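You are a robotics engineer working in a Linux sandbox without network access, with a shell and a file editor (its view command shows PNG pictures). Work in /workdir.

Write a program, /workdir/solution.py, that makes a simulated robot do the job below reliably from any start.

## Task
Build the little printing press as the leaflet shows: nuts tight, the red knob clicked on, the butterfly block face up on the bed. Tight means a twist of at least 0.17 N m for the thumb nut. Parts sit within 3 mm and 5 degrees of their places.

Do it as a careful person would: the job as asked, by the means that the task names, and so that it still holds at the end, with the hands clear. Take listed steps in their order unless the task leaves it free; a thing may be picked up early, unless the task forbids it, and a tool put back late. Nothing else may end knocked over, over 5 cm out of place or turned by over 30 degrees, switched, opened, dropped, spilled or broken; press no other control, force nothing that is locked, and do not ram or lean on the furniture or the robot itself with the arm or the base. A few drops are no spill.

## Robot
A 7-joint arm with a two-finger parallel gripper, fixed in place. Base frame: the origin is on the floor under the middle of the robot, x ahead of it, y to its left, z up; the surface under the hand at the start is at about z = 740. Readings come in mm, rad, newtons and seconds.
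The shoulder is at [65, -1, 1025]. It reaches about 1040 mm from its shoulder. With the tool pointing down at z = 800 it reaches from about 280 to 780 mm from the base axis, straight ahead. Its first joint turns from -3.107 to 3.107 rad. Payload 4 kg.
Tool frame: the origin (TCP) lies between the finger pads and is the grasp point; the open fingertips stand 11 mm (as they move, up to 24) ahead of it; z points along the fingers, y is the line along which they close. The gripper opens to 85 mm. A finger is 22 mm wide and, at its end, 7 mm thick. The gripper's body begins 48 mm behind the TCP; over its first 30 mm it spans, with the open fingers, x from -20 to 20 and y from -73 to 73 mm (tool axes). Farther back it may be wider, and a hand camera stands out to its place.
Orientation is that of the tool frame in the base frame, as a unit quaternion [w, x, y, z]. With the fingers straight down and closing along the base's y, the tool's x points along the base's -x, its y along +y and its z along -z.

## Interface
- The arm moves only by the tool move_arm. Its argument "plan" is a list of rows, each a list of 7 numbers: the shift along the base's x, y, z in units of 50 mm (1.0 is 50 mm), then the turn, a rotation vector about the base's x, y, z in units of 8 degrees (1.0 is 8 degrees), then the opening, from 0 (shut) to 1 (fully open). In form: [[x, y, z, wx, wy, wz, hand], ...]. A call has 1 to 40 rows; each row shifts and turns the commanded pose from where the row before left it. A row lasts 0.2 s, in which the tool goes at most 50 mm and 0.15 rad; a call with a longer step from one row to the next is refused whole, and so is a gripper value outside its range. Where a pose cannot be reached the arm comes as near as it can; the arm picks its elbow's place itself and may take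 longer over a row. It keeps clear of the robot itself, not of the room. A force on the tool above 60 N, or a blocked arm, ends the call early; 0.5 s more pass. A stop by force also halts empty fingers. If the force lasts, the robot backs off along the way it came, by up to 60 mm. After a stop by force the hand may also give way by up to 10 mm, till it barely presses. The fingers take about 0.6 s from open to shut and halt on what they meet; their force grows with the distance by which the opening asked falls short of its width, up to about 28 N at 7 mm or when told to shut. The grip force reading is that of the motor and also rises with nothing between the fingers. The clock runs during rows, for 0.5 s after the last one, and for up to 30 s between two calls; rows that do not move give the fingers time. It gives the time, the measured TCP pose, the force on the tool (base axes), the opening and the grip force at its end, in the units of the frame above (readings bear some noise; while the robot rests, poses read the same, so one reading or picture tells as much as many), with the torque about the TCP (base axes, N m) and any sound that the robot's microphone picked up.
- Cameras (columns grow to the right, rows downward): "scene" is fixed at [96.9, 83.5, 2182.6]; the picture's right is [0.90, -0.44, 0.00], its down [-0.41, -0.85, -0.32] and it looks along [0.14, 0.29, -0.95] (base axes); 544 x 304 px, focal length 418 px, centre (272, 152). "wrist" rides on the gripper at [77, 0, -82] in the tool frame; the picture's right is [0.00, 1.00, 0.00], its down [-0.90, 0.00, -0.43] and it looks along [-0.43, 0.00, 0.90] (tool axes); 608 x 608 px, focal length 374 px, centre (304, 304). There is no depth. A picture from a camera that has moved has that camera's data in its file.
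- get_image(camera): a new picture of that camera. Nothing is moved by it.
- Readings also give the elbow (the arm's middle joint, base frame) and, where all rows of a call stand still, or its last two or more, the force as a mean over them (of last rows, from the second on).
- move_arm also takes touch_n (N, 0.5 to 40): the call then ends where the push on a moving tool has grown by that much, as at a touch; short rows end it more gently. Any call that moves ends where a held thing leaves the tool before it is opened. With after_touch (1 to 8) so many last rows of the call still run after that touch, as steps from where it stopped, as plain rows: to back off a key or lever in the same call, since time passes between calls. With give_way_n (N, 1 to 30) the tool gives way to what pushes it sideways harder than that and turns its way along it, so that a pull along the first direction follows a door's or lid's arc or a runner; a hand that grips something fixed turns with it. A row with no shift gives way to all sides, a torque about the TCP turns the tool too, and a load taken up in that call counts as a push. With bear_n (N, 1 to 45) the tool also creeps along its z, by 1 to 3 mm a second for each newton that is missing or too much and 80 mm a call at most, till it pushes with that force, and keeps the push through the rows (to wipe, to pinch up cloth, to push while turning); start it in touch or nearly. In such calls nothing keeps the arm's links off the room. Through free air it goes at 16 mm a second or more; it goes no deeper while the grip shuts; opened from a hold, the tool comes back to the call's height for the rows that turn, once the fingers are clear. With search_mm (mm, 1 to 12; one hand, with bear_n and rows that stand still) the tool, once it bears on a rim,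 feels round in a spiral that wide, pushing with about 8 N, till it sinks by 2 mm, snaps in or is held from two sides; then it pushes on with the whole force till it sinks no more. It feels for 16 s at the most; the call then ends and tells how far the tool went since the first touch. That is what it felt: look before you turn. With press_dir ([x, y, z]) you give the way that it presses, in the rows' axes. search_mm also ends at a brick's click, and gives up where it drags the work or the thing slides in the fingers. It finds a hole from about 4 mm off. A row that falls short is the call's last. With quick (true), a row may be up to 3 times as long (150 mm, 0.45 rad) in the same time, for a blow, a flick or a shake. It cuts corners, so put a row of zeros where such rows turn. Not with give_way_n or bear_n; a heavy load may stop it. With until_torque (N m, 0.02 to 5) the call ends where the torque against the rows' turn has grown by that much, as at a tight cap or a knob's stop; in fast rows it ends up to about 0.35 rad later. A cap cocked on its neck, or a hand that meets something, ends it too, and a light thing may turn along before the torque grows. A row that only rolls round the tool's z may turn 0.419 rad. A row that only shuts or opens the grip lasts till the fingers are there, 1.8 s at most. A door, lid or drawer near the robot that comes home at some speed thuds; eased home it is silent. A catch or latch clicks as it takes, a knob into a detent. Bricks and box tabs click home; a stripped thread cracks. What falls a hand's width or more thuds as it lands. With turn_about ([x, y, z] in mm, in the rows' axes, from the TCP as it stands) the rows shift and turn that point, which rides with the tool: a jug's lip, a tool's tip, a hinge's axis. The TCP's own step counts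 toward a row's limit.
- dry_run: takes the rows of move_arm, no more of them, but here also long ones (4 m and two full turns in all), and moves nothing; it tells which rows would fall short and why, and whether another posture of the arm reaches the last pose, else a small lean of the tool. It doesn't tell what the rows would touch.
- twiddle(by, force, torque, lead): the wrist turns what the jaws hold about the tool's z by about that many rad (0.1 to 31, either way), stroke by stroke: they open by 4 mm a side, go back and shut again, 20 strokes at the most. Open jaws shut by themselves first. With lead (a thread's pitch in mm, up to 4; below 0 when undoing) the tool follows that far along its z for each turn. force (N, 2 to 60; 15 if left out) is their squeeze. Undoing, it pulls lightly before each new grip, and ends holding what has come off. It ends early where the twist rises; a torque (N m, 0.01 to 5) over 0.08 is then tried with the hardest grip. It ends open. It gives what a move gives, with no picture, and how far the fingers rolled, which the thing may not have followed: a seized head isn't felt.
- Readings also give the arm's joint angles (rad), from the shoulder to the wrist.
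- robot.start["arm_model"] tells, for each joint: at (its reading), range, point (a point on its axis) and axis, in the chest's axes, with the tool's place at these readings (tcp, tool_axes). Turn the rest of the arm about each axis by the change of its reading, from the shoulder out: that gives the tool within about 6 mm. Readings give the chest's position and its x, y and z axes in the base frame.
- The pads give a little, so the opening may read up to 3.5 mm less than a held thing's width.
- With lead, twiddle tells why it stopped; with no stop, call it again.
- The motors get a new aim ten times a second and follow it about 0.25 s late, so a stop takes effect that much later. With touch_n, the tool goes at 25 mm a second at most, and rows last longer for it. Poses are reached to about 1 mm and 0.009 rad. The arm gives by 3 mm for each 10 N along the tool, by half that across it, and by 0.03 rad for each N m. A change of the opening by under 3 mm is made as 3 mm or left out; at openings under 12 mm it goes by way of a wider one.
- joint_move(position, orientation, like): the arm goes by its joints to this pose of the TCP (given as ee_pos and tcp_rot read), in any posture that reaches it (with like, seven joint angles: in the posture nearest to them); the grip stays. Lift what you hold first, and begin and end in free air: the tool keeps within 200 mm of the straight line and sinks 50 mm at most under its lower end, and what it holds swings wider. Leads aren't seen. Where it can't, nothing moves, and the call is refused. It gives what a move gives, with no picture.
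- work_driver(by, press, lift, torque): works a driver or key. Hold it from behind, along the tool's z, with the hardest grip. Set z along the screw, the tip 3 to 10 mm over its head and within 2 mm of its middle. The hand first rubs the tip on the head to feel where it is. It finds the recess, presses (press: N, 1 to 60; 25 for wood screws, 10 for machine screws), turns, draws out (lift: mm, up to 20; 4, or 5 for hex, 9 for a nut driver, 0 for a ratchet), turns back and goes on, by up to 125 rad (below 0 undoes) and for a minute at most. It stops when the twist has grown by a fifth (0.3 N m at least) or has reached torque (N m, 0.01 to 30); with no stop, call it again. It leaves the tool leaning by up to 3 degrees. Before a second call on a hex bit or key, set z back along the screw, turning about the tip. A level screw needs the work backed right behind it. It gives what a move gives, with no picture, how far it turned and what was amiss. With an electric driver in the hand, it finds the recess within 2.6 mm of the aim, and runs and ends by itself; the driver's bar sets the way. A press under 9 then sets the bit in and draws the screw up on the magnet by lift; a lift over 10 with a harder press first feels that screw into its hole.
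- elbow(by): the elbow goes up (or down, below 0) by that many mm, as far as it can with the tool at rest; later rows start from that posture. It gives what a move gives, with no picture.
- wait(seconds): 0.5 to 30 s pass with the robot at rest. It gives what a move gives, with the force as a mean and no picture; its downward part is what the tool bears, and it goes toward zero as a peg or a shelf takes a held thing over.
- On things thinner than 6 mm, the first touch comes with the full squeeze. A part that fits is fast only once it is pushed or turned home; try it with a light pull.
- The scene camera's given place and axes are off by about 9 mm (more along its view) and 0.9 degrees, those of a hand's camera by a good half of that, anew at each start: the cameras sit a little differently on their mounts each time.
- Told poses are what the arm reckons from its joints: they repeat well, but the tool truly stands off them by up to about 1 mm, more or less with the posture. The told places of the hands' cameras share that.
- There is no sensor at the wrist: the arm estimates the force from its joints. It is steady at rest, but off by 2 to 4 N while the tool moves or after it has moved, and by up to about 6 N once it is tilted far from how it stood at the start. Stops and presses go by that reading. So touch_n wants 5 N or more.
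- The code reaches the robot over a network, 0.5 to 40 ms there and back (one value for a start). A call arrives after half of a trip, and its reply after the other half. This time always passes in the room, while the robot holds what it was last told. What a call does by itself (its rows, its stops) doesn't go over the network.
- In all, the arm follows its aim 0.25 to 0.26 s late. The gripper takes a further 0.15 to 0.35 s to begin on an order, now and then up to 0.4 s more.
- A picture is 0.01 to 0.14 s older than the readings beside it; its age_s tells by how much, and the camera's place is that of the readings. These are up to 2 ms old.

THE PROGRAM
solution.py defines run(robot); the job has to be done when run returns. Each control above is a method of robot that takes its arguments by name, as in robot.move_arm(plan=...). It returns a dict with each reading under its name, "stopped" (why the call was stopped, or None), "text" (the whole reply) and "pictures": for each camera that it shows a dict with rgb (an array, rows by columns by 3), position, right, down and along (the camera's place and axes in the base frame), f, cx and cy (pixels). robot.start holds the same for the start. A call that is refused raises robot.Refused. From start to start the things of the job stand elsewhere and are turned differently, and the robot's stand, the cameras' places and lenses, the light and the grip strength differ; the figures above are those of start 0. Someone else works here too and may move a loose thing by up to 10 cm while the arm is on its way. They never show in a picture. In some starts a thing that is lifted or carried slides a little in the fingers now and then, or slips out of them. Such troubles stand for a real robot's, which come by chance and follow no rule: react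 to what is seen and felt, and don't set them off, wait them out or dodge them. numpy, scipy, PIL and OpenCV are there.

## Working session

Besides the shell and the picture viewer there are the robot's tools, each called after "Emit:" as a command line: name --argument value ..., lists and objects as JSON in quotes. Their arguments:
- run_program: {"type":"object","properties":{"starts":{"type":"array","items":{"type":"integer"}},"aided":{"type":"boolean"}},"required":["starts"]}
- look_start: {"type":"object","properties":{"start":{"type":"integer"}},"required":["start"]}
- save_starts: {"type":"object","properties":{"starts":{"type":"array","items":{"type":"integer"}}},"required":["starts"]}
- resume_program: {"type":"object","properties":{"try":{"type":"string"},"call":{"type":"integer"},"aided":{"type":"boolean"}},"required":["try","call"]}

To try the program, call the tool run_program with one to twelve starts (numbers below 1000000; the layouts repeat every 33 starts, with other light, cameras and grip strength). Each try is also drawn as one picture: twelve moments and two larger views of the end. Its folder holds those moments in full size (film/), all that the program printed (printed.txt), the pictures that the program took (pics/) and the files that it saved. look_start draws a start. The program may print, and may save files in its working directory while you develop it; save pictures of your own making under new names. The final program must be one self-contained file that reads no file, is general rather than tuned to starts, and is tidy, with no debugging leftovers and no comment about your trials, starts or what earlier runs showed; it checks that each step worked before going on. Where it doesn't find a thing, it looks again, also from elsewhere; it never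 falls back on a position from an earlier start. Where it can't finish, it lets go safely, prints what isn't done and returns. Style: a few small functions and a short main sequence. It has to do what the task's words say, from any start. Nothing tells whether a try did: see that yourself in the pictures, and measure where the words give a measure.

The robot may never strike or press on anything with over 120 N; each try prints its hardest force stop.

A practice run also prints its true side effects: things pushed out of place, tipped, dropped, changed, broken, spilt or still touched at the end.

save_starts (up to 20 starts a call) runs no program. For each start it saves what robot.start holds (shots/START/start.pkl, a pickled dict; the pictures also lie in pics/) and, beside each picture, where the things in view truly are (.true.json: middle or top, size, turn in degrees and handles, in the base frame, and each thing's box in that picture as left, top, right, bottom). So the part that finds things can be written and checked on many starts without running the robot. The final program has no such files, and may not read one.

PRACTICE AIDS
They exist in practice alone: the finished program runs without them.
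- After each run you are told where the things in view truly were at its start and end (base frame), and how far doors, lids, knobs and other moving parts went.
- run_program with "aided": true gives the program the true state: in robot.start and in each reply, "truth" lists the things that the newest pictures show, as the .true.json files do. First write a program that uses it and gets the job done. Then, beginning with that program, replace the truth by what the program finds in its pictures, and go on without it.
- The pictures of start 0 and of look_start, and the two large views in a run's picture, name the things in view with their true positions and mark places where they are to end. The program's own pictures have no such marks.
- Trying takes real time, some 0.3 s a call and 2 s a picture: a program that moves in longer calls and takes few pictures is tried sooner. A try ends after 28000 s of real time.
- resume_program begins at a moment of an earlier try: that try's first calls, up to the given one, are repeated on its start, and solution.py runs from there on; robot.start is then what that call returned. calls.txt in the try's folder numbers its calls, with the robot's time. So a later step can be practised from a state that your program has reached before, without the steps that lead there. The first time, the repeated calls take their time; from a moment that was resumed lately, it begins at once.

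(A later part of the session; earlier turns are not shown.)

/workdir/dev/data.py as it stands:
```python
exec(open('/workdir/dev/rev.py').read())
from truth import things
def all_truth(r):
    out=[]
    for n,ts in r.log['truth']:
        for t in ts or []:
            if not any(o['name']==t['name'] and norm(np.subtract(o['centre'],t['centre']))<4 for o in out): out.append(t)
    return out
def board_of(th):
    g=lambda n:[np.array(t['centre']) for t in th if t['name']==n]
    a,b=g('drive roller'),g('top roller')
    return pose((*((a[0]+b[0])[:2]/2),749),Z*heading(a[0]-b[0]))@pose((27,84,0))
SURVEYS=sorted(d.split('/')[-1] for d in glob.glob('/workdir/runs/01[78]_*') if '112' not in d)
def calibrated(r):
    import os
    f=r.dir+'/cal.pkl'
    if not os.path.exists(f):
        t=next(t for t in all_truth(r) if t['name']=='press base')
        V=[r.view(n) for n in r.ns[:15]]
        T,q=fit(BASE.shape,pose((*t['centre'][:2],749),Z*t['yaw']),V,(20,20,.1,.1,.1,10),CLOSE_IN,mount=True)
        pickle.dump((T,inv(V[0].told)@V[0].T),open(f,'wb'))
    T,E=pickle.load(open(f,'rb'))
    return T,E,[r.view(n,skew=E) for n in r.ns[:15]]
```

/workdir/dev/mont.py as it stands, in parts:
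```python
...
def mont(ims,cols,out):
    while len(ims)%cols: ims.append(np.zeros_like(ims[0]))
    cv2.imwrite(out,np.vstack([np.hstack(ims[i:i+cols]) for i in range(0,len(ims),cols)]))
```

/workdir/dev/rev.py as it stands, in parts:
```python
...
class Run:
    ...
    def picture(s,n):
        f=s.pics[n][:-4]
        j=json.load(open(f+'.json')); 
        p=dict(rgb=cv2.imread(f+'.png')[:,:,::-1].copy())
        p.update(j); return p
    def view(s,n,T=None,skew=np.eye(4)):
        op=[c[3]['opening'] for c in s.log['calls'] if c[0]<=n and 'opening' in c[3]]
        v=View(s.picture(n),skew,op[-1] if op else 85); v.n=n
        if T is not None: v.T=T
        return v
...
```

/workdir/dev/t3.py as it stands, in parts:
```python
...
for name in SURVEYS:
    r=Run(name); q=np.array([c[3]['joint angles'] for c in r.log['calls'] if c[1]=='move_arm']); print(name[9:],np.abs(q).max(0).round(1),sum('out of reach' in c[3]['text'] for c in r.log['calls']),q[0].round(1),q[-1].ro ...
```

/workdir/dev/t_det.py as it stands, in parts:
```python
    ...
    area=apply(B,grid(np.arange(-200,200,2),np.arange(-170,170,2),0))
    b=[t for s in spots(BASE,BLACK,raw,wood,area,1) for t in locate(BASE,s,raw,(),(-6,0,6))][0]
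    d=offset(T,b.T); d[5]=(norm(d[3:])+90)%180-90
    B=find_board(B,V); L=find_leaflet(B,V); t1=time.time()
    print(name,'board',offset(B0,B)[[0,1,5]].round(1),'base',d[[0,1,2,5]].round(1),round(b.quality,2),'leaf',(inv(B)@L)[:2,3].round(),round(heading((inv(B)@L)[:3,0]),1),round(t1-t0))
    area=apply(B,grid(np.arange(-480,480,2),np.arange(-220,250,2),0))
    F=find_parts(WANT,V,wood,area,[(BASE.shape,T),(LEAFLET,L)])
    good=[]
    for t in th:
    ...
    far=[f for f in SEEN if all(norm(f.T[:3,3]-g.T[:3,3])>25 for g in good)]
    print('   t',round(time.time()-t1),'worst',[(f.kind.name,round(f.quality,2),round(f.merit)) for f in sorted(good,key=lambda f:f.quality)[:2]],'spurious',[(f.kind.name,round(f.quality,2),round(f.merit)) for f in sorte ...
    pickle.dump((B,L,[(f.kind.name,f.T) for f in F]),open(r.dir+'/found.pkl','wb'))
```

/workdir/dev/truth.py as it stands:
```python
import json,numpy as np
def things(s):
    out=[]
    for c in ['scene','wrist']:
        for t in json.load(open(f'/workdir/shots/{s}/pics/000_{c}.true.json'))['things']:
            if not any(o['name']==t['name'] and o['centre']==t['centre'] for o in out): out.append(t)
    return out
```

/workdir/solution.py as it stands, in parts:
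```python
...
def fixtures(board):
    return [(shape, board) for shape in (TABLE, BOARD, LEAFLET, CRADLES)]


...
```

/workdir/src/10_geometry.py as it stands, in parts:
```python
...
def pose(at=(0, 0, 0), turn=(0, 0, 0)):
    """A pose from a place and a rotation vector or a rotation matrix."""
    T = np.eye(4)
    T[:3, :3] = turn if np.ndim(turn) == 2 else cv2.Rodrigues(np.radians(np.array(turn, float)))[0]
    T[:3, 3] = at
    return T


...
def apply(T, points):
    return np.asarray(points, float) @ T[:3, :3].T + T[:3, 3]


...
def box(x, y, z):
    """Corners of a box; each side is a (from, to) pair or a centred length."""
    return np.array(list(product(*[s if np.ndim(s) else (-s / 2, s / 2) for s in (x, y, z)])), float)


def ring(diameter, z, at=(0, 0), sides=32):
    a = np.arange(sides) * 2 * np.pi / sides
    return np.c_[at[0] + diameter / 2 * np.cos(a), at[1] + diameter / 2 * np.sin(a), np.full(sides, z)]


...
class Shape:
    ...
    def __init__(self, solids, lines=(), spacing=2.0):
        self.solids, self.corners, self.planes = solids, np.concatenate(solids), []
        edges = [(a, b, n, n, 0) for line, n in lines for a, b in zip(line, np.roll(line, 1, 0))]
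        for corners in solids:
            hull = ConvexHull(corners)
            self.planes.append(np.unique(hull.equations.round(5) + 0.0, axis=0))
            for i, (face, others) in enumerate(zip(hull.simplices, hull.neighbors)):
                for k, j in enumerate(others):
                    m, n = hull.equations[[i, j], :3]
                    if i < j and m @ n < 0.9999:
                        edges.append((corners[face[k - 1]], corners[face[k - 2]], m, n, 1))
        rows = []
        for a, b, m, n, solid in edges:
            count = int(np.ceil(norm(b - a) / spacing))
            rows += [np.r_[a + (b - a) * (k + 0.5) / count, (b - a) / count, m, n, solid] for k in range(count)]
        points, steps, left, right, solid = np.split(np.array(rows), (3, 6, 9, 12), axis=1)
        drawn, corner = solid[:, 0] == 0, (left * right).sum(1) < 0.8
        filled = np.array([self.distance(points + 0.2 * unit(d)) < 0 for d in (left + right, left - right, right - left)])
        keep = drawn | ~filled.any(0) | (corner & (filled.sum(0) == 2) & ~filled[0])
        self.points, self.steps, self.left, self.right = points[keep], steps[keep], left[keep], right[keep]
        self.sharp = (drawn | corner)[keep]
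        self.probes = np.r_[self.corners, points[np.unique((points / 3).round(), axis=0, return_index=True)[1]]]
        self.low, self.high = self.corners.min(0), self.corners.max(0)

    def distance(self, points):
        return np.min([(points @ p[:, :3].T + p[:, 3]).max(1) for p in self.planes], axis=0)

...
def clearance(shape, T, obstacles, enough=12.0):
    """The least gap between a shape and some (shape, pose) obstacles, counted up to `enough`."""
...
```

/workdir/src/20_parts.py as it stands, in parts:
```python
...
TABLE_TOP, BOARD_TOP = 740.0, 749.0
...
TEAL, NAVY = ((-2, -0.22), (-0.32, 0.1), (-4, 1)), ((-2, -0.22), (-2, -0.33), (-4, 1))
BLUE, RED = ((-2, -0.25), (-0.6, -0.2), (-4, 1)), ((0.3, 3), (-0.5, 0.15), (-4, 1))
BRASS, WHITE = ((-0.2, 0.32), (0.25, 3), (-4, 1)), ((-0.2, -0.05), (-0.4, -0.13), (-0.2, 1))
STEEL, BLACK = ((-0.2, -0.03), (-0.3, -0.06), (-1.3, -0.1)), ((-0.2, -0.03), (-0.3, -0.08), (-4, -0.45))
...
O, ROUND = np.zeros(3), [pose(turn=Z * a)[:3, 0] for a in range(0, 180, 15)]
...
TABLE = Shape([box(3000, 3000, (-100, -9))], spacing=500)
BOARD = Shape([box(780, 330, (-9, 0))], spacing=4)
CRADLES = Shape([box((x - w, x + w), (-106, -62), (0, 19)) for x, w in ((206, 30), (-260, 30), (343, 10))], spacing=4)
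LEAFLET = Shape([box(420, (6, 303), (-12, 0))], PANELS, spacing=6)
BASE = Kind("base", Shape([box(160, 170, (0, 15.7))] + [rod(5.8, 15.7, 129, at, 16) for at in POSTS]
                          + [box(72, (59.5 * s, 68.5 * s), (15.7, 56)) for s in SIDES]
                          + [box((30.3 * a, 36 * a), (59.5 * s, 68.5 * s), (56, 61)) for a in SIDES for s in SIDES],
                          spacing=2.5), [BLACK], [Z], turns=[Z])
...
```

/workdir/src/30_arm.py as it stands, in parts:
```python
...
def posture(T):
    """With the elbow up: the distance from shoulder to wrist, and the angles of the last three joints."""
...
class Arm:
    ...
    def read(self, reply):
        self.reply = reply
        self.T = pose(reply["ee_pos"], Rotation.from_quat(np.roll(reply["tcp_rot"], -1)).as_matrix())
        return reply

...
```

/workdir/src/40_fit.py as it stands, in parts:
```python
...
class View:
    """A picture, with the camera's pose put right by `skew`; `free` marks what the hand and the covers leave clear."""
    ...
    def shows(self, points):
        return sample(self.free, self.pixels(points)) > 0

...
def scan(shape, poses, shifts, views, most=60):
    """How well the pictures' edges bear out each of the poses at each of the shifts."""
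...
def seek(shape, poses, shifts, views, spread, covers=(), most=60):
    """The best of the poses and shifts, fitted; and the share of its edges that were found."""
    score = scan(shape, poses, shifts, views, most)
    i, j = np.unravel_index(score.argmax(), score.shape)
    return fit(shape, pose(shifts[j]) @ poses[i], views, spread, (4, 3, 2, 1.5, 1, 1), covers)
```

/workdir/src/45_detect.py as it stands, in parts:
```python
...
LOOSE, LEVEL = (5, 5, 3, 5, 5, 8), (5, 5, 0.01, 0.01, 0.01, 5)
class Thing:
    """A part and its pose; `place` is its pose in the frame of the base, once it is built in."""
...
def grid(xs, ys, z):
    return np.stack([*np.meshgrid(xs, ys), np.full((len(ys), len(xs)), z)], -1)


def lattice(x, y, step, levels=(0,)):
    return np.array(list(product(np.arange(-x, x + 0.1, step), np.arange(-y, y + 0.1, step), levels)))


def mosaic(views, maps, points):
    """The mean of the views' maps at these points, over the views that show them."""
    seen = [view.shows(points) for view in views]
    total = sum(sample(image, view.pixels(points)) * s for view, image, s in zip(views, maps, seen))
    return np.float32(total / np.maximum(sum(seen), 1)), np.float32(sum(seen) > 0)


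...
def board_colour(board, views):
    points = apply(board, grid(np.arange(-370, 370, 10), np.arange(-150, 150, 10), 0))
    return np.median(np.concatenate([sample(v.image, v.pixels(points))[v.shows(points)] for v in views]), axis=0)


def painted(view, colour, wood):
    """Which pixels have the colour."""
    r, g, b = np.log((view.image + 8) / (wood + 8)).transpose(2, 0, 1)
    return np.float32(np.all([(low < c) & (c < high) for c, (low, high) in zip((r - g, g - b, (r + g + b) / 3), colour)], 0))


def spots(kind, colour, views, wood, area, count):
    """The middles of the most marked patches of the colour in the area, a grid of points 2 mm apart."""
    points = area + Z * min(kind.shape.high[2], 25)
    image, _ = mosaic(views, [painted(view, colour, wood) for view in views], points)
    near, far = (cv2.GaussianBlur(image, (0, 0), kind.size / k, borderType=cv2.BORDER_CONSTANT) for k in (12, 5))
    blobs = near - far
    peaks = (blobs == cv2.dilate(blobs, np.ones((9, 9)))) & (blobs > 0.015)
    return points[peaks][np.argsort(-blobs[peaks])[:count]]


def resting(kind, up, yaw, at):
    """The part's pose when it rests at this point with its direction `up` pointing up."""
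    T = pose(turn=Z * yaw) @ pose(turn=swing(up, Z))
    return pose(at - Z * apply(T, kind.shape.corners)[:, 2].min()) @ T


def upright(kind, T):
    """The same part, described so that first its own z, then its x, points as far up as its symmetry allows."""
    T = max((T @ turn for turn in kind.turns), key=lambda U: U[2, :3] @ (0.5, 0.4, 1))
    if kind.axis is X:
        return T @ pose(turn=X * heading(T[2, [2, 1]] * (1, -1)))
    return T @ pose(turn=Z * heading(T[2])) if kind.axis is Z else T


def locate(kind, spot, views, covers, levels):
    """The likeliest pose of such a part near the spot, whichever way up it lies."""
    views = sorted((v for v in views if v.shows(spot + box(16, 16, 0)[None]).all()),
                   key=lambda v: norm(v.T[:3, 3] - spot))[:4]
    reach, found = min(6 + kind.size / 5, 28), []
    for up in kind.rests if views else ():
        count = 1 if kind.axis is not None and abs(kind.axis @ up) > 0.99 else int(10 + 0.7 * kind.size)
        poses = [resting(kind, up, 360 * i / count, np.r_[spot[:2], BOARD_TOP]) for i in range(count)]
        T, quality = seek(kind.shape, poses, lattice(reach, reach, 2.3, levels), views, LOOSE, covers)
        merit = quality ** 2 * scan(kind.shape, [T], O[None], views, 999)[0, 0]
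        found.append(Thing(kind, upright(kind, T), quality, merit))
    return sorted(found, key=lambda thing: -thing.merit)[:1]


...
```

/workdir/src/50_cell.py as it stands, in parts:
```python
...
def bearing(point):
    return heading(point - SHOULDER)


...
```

```bash
cd /workdir && python - <<'E'
s=open('src/45_detect.py').read()
a=s.index('def spots(')
b=s.index('def resting(')
s=s[:a]+'''def spots(kind, colour, views, wood, area):
    """The middles of the most marked patches of the colour in the area, a grid of points 2 mm apart."""
    points = area + Z * min(kind.shape.high[2], 25)
    image, _ = mosaic(views, [painted(view, colour, wood) for view in views], points)
    near, far = (cv2.GaussianBlur(image, (0, 0), kind.size / k, borderType=cv2.BORDER_REPLICATE) for k in (14, 5))
    blobs = near - far
    peaks = (blobs == cv2.dilate(blobs, np.ones((9, 9)))) & (blobs > 0.015)
    return points[peaks][np.argsort(-blobs[peaks])[:14]]


def supports(spot, reach, obstacles):
    """The heights at which a thing near the spot may lie or lean."""
    columns = ring(2 * reach, 0, spot, 12)[:, None] + np.arange(TABLE_TOP, TABLE_TOP + 80)[:, None] * Z
    solid = np.any([shape.distance(apply(inv(T), columns.reshape(-1, 3))) < 0.5 for shape, T in obstacles], axis=0)
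    tops = np.unique(np.where(solid.reshape(12, -1), columns[..., 2], TABLE_TOP).max(1))
    return np.r_[tops, (tops[1:] + tops[:-1]) / 2]


'''+s[b:s.index('def locate(')]+'''def locate(kind, spot, views, fixtures, bodies):
    """The likeliest pose of such a part near the spot, whichever way up it lies."""
    views = [view for view in views if view.shows(spot + box(16, 16, 0)[None]).all()]
    views = sorted(views, key=lambda view: norm(view.T[:3, 3] - spot))[:4]
    reach, found = min(6 + kind.size / 5, 28), []
    shifts = lattice(reach, reach, 2.3, supports(spot, min(kind.size / 2, 25), fixtures + bodies))
    for up in kind.rests if views else ():
        count = 1 if kind.axis is not None and abs(kind.axis @ up) > 0.99 else int(10 + 0.7 * kind.size)
        poses = [resting(kind, up, 360 * i / count, spot * (1, 1, 0)) for i in range(count)]
        T, quality = seek(kind.shape, poses, shifts, views, LOOSE, bodies)
        merit = quality ** 2 * scan(kind.shape, [T], O[None], views, 999)[0, 0] * len(views) ** 0.5
        found.append(Thing(kind, upright(kind, T), quality, merit))
    return found


def choose(sightings, wanted, bodies):
    """The best sightings of the wanted parts, of which no two overlap."""
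    chosen = []
    for thing in sorted(sightings, key=lambda thing: -thing.merit):
        if (thing.quality > 0.45 and sum(t.kind is thing.kind for t in chosen) < wanted.count(thing.kind)
                and clearance(thing.kind.shape, thing.T, bodies + solids(chosen), 0) > -2.5):
            chosen.append(thing)
    return chosen


def solids(things):
    return [(thing.kind.shape, thing.T) for thing in things]


def find_parts(wanted, views, wood, area, fixtures, bodies):
    """Tries the kinds of each colour at the patches of that colour, till all are clearly seen."""
    found = []
    for colour in (TEAL, NAVY, WHITE, RED, BLUE, STEEL, BRASS):
        missing = [k for i, k in enumerate(wanted)
                   if colour in k.colours and wanted[:i].count(k) >= sum(t.kind is k for t in found)]
        known, sightings, chosen = bodies + solids(found), [], []
        for spot in spots(min(missing, key=lambda k: k.size), colour, views, wood, area) if missing else ():
            if all(shape.distance(apply(inv(T), [spot])) > 3 for shape, T in known + solids(chosen) + fixtures[3:]):
                sightings += [t for kind in dict.fromkeys(missing) for t in locate(kind, spot, views, fixtures, known)]
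                chosen = choose(sightings, missing, known + fixtures[3:])
            if sum(thing.quality > 0.6 and thing.merit > 35 for thing in chosen) == len(missing):
                break
        found += chosen
        SEEN.extend(sightings)
    return found
SEEN = []
'''
open('src/45_detect.py','w').write(s)
s=open('dev/t_det.py').read()
s=s.replace("for s in spots(BASE,BLACK,raw,wood,area,1) for t in locate(BASE,s,raw,(),(-6,0,6))]","for s in spots(BASE,BLACK,raw,wood,area)[:1] for t in locate(BASE,s,raw,[(BOARD,B)],[])]")
s=s.replace("np.arange(-220,250,2),0))","np.arange(-204,250,2),0)); SEEN.clear(); V=[View(r.picture(n),E,85,[(BASE.shape,T),(LEAFLET,L)]) for n in r.ns[:15]]")
s=s.replace("[(BASE.shape,T),(LEAFLET,L)])\n    good","[(TABLE,B),(BOARD,B),(CRADLES,B),(LEAFLET,L)],[(BASE.shape,T)])\n    good")
s=s.replace("key=lambda f:f.quality)[:2]","key=lambda f:f.merit)[:2]").replace("key=lambda f:-f.quality)[:3]","key=lambda f:-f.merit)[:2]")
s=s.replace("    print(name,'board'","    if 0: print(name,'board'").replace("print('   t',","print(name,round(b.quality,2),d[[0,1,5]].round(),'t',")
open('dev/t_det.py','w').write(s)
E
(OMP_NUM_THREADS=1 python dev/t_det.py 0 > /tmp/o0 2>&1 & OMP_NUM_THREADS=1 python dev/t_det.py 1 > /tmp/o1 2>&1; wait); cat /tmp/o0 /tmp/o1
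```

```text
  MISS bridge bar [-250.  -38.    5.] 0 [('bridge bar', 0.87, 303), ('bridge bar', 0.54, 65), ('bridge bar', 0.84, 267), ('bridge bar', 0.87, 306), ('knob', 0.24, -1), ('knob', 0.24, -1)]
  MISS thumb nut [-356.    3.    6.] 0 []
  MISS thumb nut [-313. -154.    6.] 0 []
  MISS knob [343. -83.  32.] 90 []
  FALSE knob [366. -86.  23.] 0.52 30
017_start100 0.57 [-4.  2.  1.] t 18 worst [('thumb nut', 0.68, 58), ('thumb nut', 0.81, 84)] spurious [('bridge bar', 0.87, 306), ('bridge bar', 0.87, 303)]
  MISS bridge bar [313.  81.   5.] 0 [('bridge bar', 0.81, 202), ('bridge bar', 0.62, 70), ('bridge bar', 0.8, 199), ('bridge bar', 0.81, 201), ('knob', 0.28, 2), ('knob', 0.22, -1)]
  MISS thumb nut [-257.  -17.    6.] 0 []
017_start105 0.62 [-2. -2. -1.] t 20 worst [('thumb nut', 0.73, 52), ('knob', 0.57, 61)] spurious [('bridge bar', 0.81, 202), ('bridge bar', 0.81, 201)]
  MISS bridge bar [-242.  183.   -2.] 90 []
  TILT bridge bar 0 11 0.85
  MISS thumb nut [374. 122.   6.] 0 []
017_start107 0.66 [ 4. -0. -0.] t 18 worst [('thumb nut', 0.78, 80), ('thumb nut', 0.78, 86)] spurious [('butterfly block', 0.39, 19), ('bridge bar', 0.39, 16)]
  MISS bridge bar [375.  93.   5.] 0 [('bridge bar', 0.83, 167), ('bridge bar', 0.61, 52), ('bridge bar', 0.83, 165), ('bridge bar', 0.83, 167)]
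  MISS thumb nut [-406.   48.    2.] 90 [('bearing block', 0.45, 10), ('bearing block', 0.49, 14), ('bearing block', 0.5, 14), ('bearing block', 0.42, 9), ('bearing block', 0.5, 16), ('bearing block', 0.44, 11), ('thumb nut', 0.49, 14), ('thumb nut', 0.69, 30), ('thumb nut', 0.47, 13)]
  MISS thumb nut [ 271. -148.    6.] 0 [('bearing block', 0.33, 2), ('bearing block', 0.37, 6), ('bearing block', 0.36, 5), ('bearing block', 0.37, 6), ('bearing block', 0.34, 3), ('bearing block', 0.35, 4), ('thumb nut', 0.77, 82), ('thumb nut', 0.43, 8), ('thumb nut', 0.61, 47)]
018_start109 0.71 [-2. -1.  0.] t 19 worst [('knob', 0.55, 45), ('bearing block', 0.74, 90)] spurious [('bridge bar', 0.83, 167), ('bridge bar', 0.83, 167)]
  MISS bridge bar [227. 101.   5.] 0 []
  MISS thumb nut [362. 137.   6.] 0 [('bearing block', 0.35, 2), ('bearing block', 0.34, 3), ('bearing block', 0.41, 4), ('bearing block', 0.36, 3), ('bearing block', 0.32, 1), ('bearing block', 0.32, 2), ('thumb nut', 0.82, 63), ('thumb nut', 0.49, 11), ('thumb nut', 0.49, 14)]
  MISS knob [343. -83.  32.] 90 [('knob', 0.68, 83)]
  FALSE knob [346. -84.  20.] 0.68 83
018_start116 0.53 [-1. 12.  1.] t 17 worst [('thumb nut', 0.76, 71), ('bearing block', 0.7, 75)] spurious [('knob', 0.68, 83), ('thumb nut', 0.82, 63)]
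  MISS bridge bar [-242.  149.    5.] 0 [('bridge bar', 0.78, 171), ('bridge bar', 0.52, 38), ('bridge bar', 0.7, 132), ('bridge bar', 0.78, 173), ('knob', 0.39, 12), ('knob', 0.21, -1), ('knob', 0.22, -1)]
  MISS thumb nut [-345.  -89.    6.] 0 []
  MISS thumb nut [-361.   64.    6.] 0 []
  MISS knob [342. -83.  32.] 90 [('knob', 0.52, 30), ('knob', 0.41, 5)]
  FALSE knob [346. -85.  21.] 0.52 30
018_start119 0.58 [-6.  4.  1.] t 20 worst [('thumb nut', 0.67, 64), ('bearing block', 0.7, 82)] spurious [('bridge bar', 0.78, 173), ('bridge bar', 0.78, 171)]
  MISS bridge bar [-398.   73.    2.] 23 []
  MISS thumb nut [-336.  -15.    6.] 0 []
  MISS knob [344. -84.  32.] 90 [('bridge bar', 0.47, 18), ('knob', 0.74, 99)]
  MISS thumb nut [-275. -179.    2.] 90 [('bearing block', 0.41, 12), ('bearing block', 0.43, 14), ('bearing block', 0.41, 14), ('bearing block', 0.43, 15), ('bearing block', 0.41, 16), ('bearing block', 0.4, 9), ('thumb nut', 0.53, 27), ('thumb nut', 0.8, 78), ('thumb nut', 0.56, 32)]
  FALSE knob [346. -84.  20.] 0.74 99
018_start128 0.5 [-4.  3. -1.] t 15 worst [('thumb nut', 0.78, 107), ('thumb nut', 0.8, 110)] spurious [('knob', 0.74, 99), ('thumb nut', 0.8, 78)]
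  MISS bridge bar [-328.   58.    5.] 0 [('bridge bar', 0.87, 280), ('bridge bar', 0.6, 81), ('bridge bar', 0.87, 279), ('bridge bar', 0.87, 280), ('knob', 0.21, -1), ('knob', 0.19, -2)]
  MISS thumb nut [-249. -127.    6.] 0 []
018_start130 0.71 [3. 4. 1.] t 21 worst [('knob', 0.57, 44), ('bearing block', 0.74, 56)] spurious [('bridge bar', 0.87, 280), ('bridge bar', 0.87, 280)]
  MISS bridge bar [-328.   94.    5.] 0 []
  MISS thumb nut [305. -78.   6.] 0 []
017_start104 0.74 [ 1. -2. -0.] t 18 worst [('thumb nut', 0.87, 76), ('bearing block', 0.74, 77)] spurious [('butterfly block', 0.44, 22), ('bridge bar', 0.45, 16)]
  MISS bridge bar [-296. -161.    5.] 0 []
  MISS thumb nut [-308.  -33.    6.] 0 []
  MISS thumb nut [-308.  172.    3.] 35 [('bearing block', 0.37, 6), ('bearing block', 0.34, 4), ('bearing block', 0.38, 8), ('bearing block', 0.4, 10), ('bearing block', 0.46, 12), ('bearing block', 0.4, 5), ('thumb nut', 0.46, 16), ('thumb nut', 0.41, 5), ('thumb nut', 0.81, 78)]
017_start106 0.67 [ 4. -1.  1.] t 16 worst [('bearing block', 0.81, 65), ('thumb nut', 0.8, 97)] spurious [('thumb nut', 0.81, 78), ('bridge bar', 0.51, 30)]
  MISS bearing block [232. 139.  11.] 0 []
  MISS bridge bar [260. -13.   5.] 0 []
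  MISS thumb nut [-388.   36.    6.] 0 []
  MISS thumb nut [ -56. -164.    6.] 0 []
017_start111 0.72 [-3. -2.  0.] t 15 worst [('bearing block', 0.65, 41), ('knob', 0.61, 54)] spurious [('butterfly block', 0.37, 10), ('butterfly block', 0.38, 6)]
  MISS bridge bar [-407.  113.   -2.] 90 [('bridge bar', 0.6, 47), ('bridge bar', 0.76, 91), ('bridge bar', 0.63, 53), ('bridge bar', 0.6, 51), ('knob', 0.3, 0), ('knob', 0.24, -1)]
  MISS thumb nut [-341.  -84.    6.] 0 []
  MISS knob [343. -83.  32.] 90 [('knob', 0.39, 7)]
018_start110 0.63 [-6. -1.  0.] t 19 worst [('thumb nut', 0.76, 74), ('thumb nut', 0.7, 82)] spurious [('bridge bar', 0.76, 91), ('bridge bar', 0.63, 53)]
  MISS bridge bar [-405.   75.    2.] 11 []
  TILT thumb nut 90 6 0.52
018_start117 0.69 [1. 4. 0.] t 28 worst [('thumb nut', 0.52, 27), ('thumb nut', 0.68, 55)] spurious [('bearing block', 0.64, 42), ('bearing block', 0.52, 31)]
  MISS bridge bar [-412.  141.   -2.] 90 [('bridge bar', 0.44, 25), ('bridge bar', 0.4, 23), ('bridge bar', 0.68, 89), ('bridge bar', 0.78, 130), ('bridge bar', 0.57, 63), ('bridge bar', 0.6, 68), ('knob', 0.27, 0)]
  MISS knob [342. -82.  32.] 90 []
018_start126 0.7 [ 1. -2. -0.] t 21 worst [('thumb nut', 0.74, 52), ('thumb nut', 0.72, 59)] spurious [('bridge bar', 0.78, 130), ('bridge bar', 0.68, 89)]
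  MISS bridge bar [299.  65.   5.] 0 []
  MISS thumb nut [ 371. -180.    2.] 90 [('bearing block', 0.47, 15), ('bearing block', 0.57, 23), ('bearing block', 0.5, 21), ('bearing block', 0.56, 24), ('bearing block', 0.46, 7), ('bearing block', 0.49, 16), ('thumb nut', 0.56, 18), ('thumb nut', 0.67, 27), ('thumb nut', 0.55, 15)]
018_start129 0.48 [-0. -2.  1.] t 16 worst [('bearing block', 0.8, 72), ('thumb nut', 0.82, 81)] spurious [('thumb nut', 0.67, 27), ('butterfly block', 0.53, 26)]
```

```bash
cd /workdir && python - <<'E'
s=open('src/45_detect.py').read()
s=s.replace("columns = ring(2 * reach, 0, spot, 12)[:, None] + np.arange","columns = (spot * (1, 1, 0) + lattice(reach, reach, reach / 2))[:, None] + np.arange")
s=s.replace("solid.reshape(12, -1)","solid.reshape(len(columns), -1)")
s=s.replace("min(kind.size / 2, 25)","min(kind.size / 3, 20)")
open('src/45_detect.py','w').write(s)
s=open('src/10_geometry.py').read()
s=s.replace("""        self.probes = np.r_[self.corners, points[np.unique((points / 3).round(), axis=0, return_index=True)[1]]]""",
"""        sparse = points[np.unique((points / 3).round(), axis=0, return_index=True)[1]]
        self.probes = np.r_[self.corners, sparse, [corners.mean(0) for corners in solids]]""")
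open('src/10_geometry.py','w').write(s)
E
sed -i 's/for f in SEEN if norm(f.T\[:3,3\]-t\[.centre.\])<20\])/for f in sorted(SEEN,key=lambda f:-f.merit) if norm(f.T[:3,3]-t["centre"])<20][:2])/' dev/t_det.py
(OMP_NUM_THREADS=1 python dev/t_det.py 0 > /tmp/o0 2>&1 & OMP_NUM_THREADS=1 python dev/t_det.py 1 > /tmp/o1 2>&1; wait); cat /tmp/o0 /tmp/o1
```

```text
017_start100 0.57 [-4.  2.  1.] t 26 worst [('thumb nut', 0.81, 84), ('thumb nut', 0.79, 94)] spurious [('butterfly block', 0.45, 16), ('drive roller', 0.56, 7)]
017_start105 0.62 [-2. -2. -1.] t 21 worst [('thumb nut', 0.73, 52), ('thumb nut', 0.72, 63)] spurious [('bridge bar', 0.51, 25), ('bearing block', 0.52, 17)]
017_start107 0.66 [ 4. -0. -0.] t 19 worst [('thumb nut', 0.92, 51), ('thumb nut', 0.78, 80)] spurious [('butterfly block', 0.39, 19), ('bridge bar', 0.39, 16)]
  TILT thumb nut 90 80 0.69
018_start109 0.71 [-2. -1.  0.] t 36 worst [('thumb nut', 0.69, 30), ('thumb nut', 0.77, 82)] spurious [('bearing block', 0.66, 37), ('bearing block', 0.64, 35)]
  MISS knob [343. -83.  32.] 90 [('knob', 0.68, 83), ('bridge bar', 0.35, 8)]
  FALSE knob [346. -84.  20.] 0.68 83
018_start116 0.53 [-1. 12.  1.] t 26 worst [('thumb nut', 0.82, 63), ('thumb nut', 0.76, 71)] spurious [('knob', 0.68, 83), ('bridge bar', 0.47, 17)]
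018_start119 0.58 [-6.  4.  1.] t 25 worst [('bearing block', 0.7, 82), ('thumb nut', 0.8, 88)] spurious [('drive roller', 0.5, 20), ('butterfly block', 0.43, 16)]
  MISS knob [344. -84.  32.] 90 [('knob', 0.74, 99), ('bridge bar', 0.46, 20)]
  FALSE knob [346. -84.  20.] 0.74 99
018_start128 0.5 [-4.  3. -1.] t 17 worst [('thumb nut', 0.8, 78), ('thumb nut', 0.84, 90)] spurious [('knob', 0.74, 99), ('bridge bar', 0.46, 20)]
018_start130 0.71 [3. 4. 1.] t 22 worst [('bearing block', 0.74, 56), ('thumb nut', 0.79, 74)] spurious [('bearing block', 0.69, 38), ('bearing block', 0.59, 32)]
017_start104 0.74 [ 1. -2. -0.] t 19 worst [('thumb nut', 0.87, 76), ('bearing block', 0.74, 77)] spurious [('butterfly block', 0.44, 22), ('bridge bar', 0.45, 16)]
017_start106 0.67 [ 4. -1.  1.] t 26 worst [('bearing block', 0.81, 65), ('thumb nut', 0.81, 78)] spurious [('bridge bar', 0.51, 30), ('bridge bar', 0.46, 24)]
017_start111 0.72 [-3. -2.  0.] t 23 worst [('bearing block', 0.72, 57), ('thumb nut', 0.74, 74)] spurious [('bridge bar', 0.51, 22), ('bridge bar', 0.45, 14)]
018_start110 0.63 [-6. -1.  0.] t 27 worst [('thumb nut', 0.82, 49), ('thumb nut', 0.76, 74)] spurious [('bridge bar', 0.37, 11), ('bridge bar', 0.36, 11)]
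  TILT thumb nut 90 6 0.52
018_start117 0.69 [1. 4. 0.] t 33 worst [('thumb nut', 0.52, 27), ('thumb nut', 0.68, 55)] spurious [('bearing block', 0.64, 42), ('bearing block', 0.52, 31)]
  TILT bridge bar 90 74 0.78
018_start126 0.7 [ 1. -2. -0.] t 25 worst [('thumb nut', 0.74, 52), ('thumb nut', 0.72, 59)] spurious [('bridge bar', 0.42, 20), ('bridge bar', 0.4, 15)]
018_start129 0.48 [-0. -2.  1.] t 30 worst [('thumb nut', 0.67, 27), ('bearing block', 0.8, 72)] spurious [('bearing block', 0.64, 48), ('bearing block', 0.67, 41)]
```

```bash
cd /workdir
python - <<'E'
import cv2,glob,numpy as np
fs=sorted(glob.glob('/workdir/runs/007_start4/pics/*_wrist.png')); print(len(fs))
a=cv2.imread('/workdir/runs/007_start4/pics/010_wrist.png')[::-1,::-1]
b=cv2.imread('/workdir/start0/pics/000_scene.png')
out=np.zeros((912,912+816,3),np.uint8); out[:,:912]=cv2.resize(np.clip(a*1.4,0,255).astype(np.uint8),None,fx=1.5,fy=1.5,interpolation=cv2.INTER_CUBIC)
b=cv2.resize(b,(816,456)); out[:456,912:]=b
cv2.imwrite('/workdir/pics/a.png',out)
E
```

```text
13
```

View /workdir/pics/a.png

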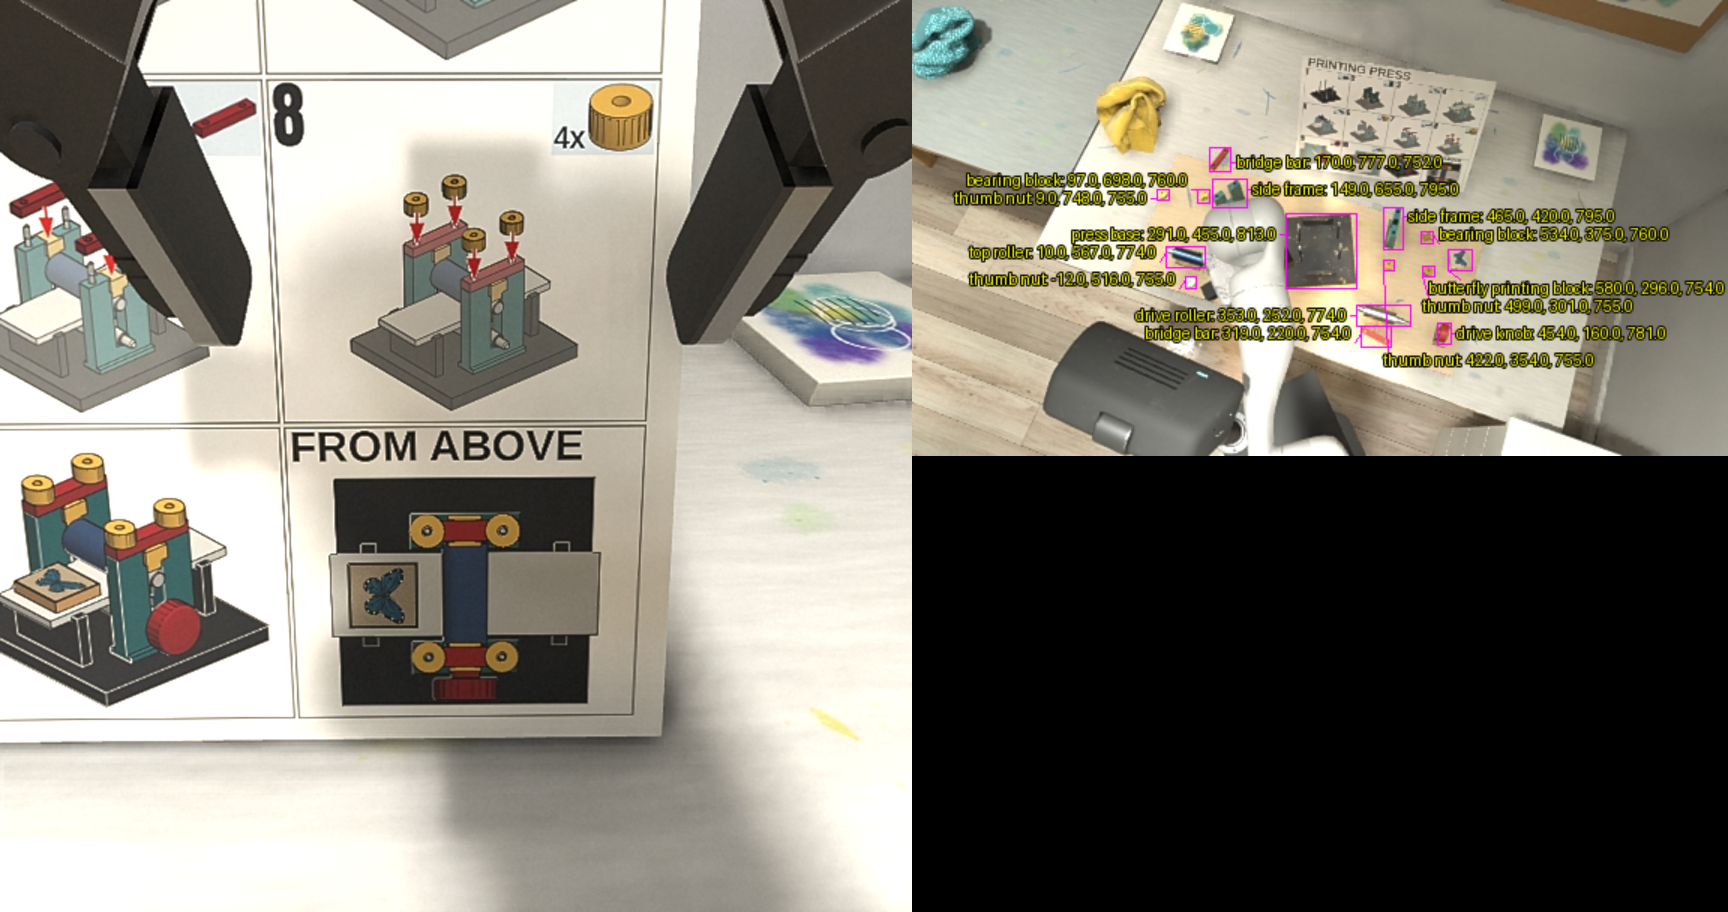

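```bash
cd /workdir && cat > /tmp/a.py <<'E'
exec(open('/workdir/dev/data.py').read())
ims=[]
for name in SURVEYS[:10]:
    r=Run(name); T,E,V=calibrated(r); B=board_of(all_truth(r)); wood=board_colour(B,V[:8])
    pts=apply(T,grid(np.arange(-79,80,1.),np.arange(84,-85,-1.),15.7))
    im=np.stack([mosaic(V,[v.image[...,c] for v in V],pts)[0] for c in (2,1,0)],-1)
    warm=mosaic(V,[painted(v,((-0.1,0.4),(0.08,3),(-4,1)),wood) for v in V],pts)[0]
    ims.append(cv2.resize(np.uint8(np.hstack([im*1.5,np.dstack([warm*400]*3)]).clip(0,255)),None,fx=1.15,fy=1.15))
    p=apply(T,grid(np.arange(45,76,1.),np.arange(-81,-50,1.),15.7)); q=apply(T@pose(turn=Z*180),grid(np.arange(45,76,1.),np.arange(-81,-50,1.),15.7))
    print(name,[round(float(mosaic(V,[painted(v,BRASS,wood) for v in V],x)[0].mean()),3) for x in (p,q)])
mont(ims,5,'/workdir/pics/a.png')
E
OMP_NUM_THREADS=1 python /tmp/a.py
```

```text
017_start100 [0.01, 0.0]
017_start104 [0.01, 0.0]
017_start105 [0.007, 0.0]
017_start106 [0.009, 0.0]
017_start107 [0.014, 0.0]
017_start111 [0.009, 0.0]
018_start109 [0.008, 0.0]
018_start110 [0.007, 0.0]
018_start116 [0.01, 0.0]
018_start117 [0.008, 0.0]
```

View /workdir/pics/a.png

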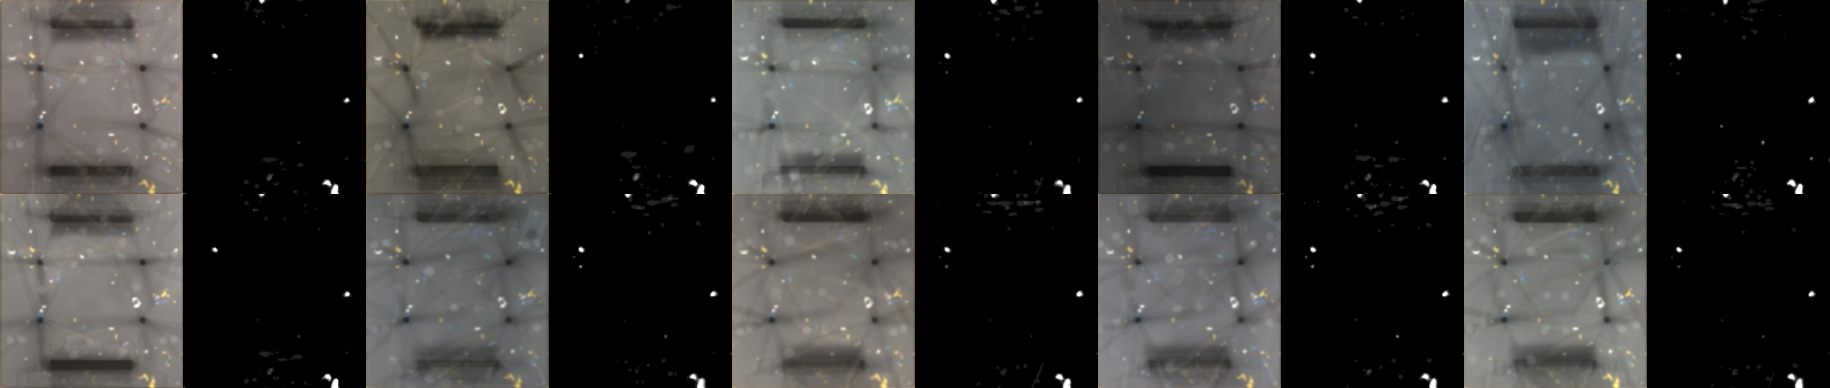

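```bash
cd /workdir && cat > /tmp/a.py <<'E'
exec(open('/workdir/dev/data.py').read())
seen=set()
for n in ('013','014','015','016'):
    r=Run(n)
    for c in r.log['calls']:
        st=c[3].get('stopped')
        if st and st[:25] not in seen: seen.add(st[:25]); print(n,c[0],c[1],repr(st))
c=[c for c in r.log['calls'] if c[1]=='twiddle'][-1]; print(c[3])
for c in Run('018_start130').log['calls'][::6]:
    if c[1]=='move_arm':
        T=pose(c[3]['ee_pos'],Rotation.from_quat(np.roll(c[3]['tcp_rot'],-1)).as_matrix()); print(np.degrees(c[3]['joint angles']).round(),np.round(posture(T)),round(bearing(T[:3,3])))
for s in range(35): print(s,np.round(pickle.load(open(f'/workdir/shots/{s}/start.pkl','rb'))['joint angles'],1).tolist(),np.round(pickle.load(open(f'/workdir/shots/{s}/start.pkl','rb'))['ee_pos']).tolist()) if s in (1,5,13,14,31,34) else 0
E
OMP_NUM_THREADS=1 python /tmp/a.py
```

```text
013 148 move_arm "stopped in row 1: the force on the tool changed by as much as was asked; the commanded pose now lies on the row's line, as far along as the tool got"
013 149 move_arm 'stopped in row 3: it sank and bears again, or is held from two sides; the commanded pose is now the measured one'
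{'stopped': None, 'text': 'time_s: 467.9\nee_pos: [340.5, 389.2, 900.6]\ntcp_rot: [-0.003, -0.625, 0.78, 0.008]\ncontact_force: [0.8, -0.2, -0.7]\nmean force: [0.82, -0.04, -0.71]\nmoment: [-0.03, 0.14, 0.01]\nopening: 34.6\ngrasp_force: 0.2\njoint angles: [1.314, 0.592, 0.599, 1.628, -0.391, 1.044, -2.386]\nelbow: [125.9, 227.9, 1372.0]\nchest position: [-0.1, -0.0, 1024.9]\nchest axes: [[1.0, 0.0, 0.0], [0.0, 1.0, 0.0], [0.0, 0.0, 1.0]]\nfingers rolled: 12.008\nstrokes: 5', 'time_s': 467.9, 'ee_pos': [340.5, 389.2, 900.6], 'tcp_rot': [-0.003, -0.625, 0.78, 0.008], 'contact_force': [0.8, -0.2, -0.7], 'mean force': [0.82, -0.04, -0.71], 'moment': [-0.03, 0.14, 0.01], 'opening': 34.6, 'grasp_force': 0.2, 'joint angles': [1.314, 0.592, 0.599, 1.628, -0.391, 1.044, -2.386], 'elbow': [125.9, 227.9, 1372.0], 'chest position': [-0.1, -0.0, 1024.9], 'chest axes': [[1.0, 0.0, 0.0], [0.0, 1.0, 0.0], [0.0, 0.0, 1.0]], 'fingers rolled': 12.008, 'strokes': 5}
[82. 27. 11. 83. -6. 60.  5.] [555.   0.  59.  -0.] 75
[ 31.  30.  33.  83. -19.  63.  16.] [559.   0.  60.   0.] 11
[ 62.  44.  24.  55. -18.  74.  10.] [655.   0.  72.  -0.] 52
[ 47.  48.  33.  58. -38.  86. -64.] [646.  15.  80. -77.] 41
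[ 32.  28.   3.  81. -21.  63.  68.] [566.  19.  62.  66.] 39
1 [0.7, 0.2, -0.0, 1.2, 0.0, 1.7, 2.4] [368.0, 275.0, 1153.0]
5 [0.9, 0.1, -0.0, 1.5, 0.0, 1.6, 2.2] [255.0, 277.0, 1154.0]
13 [1.6, 0.2, -0.0, 1.6, 0.0, 1.4, 1.5] [46.0, 373.0, 1084.0]
14 [2.0, -0.4, 1.3, 1.5, 0.4, 1.7, 2.4] [371.0, 64.0, 1150.0]
31 [2.1, -0.5, 1.4, 1.5, 0.5, 1.7, 2.5] [417.0, 33.0, 1128.0]
34 [2.0, -0.4, 1.3, 1.5, 0.4, 1.8, 2.5] [373.0, 43.0, 1160.0]
```

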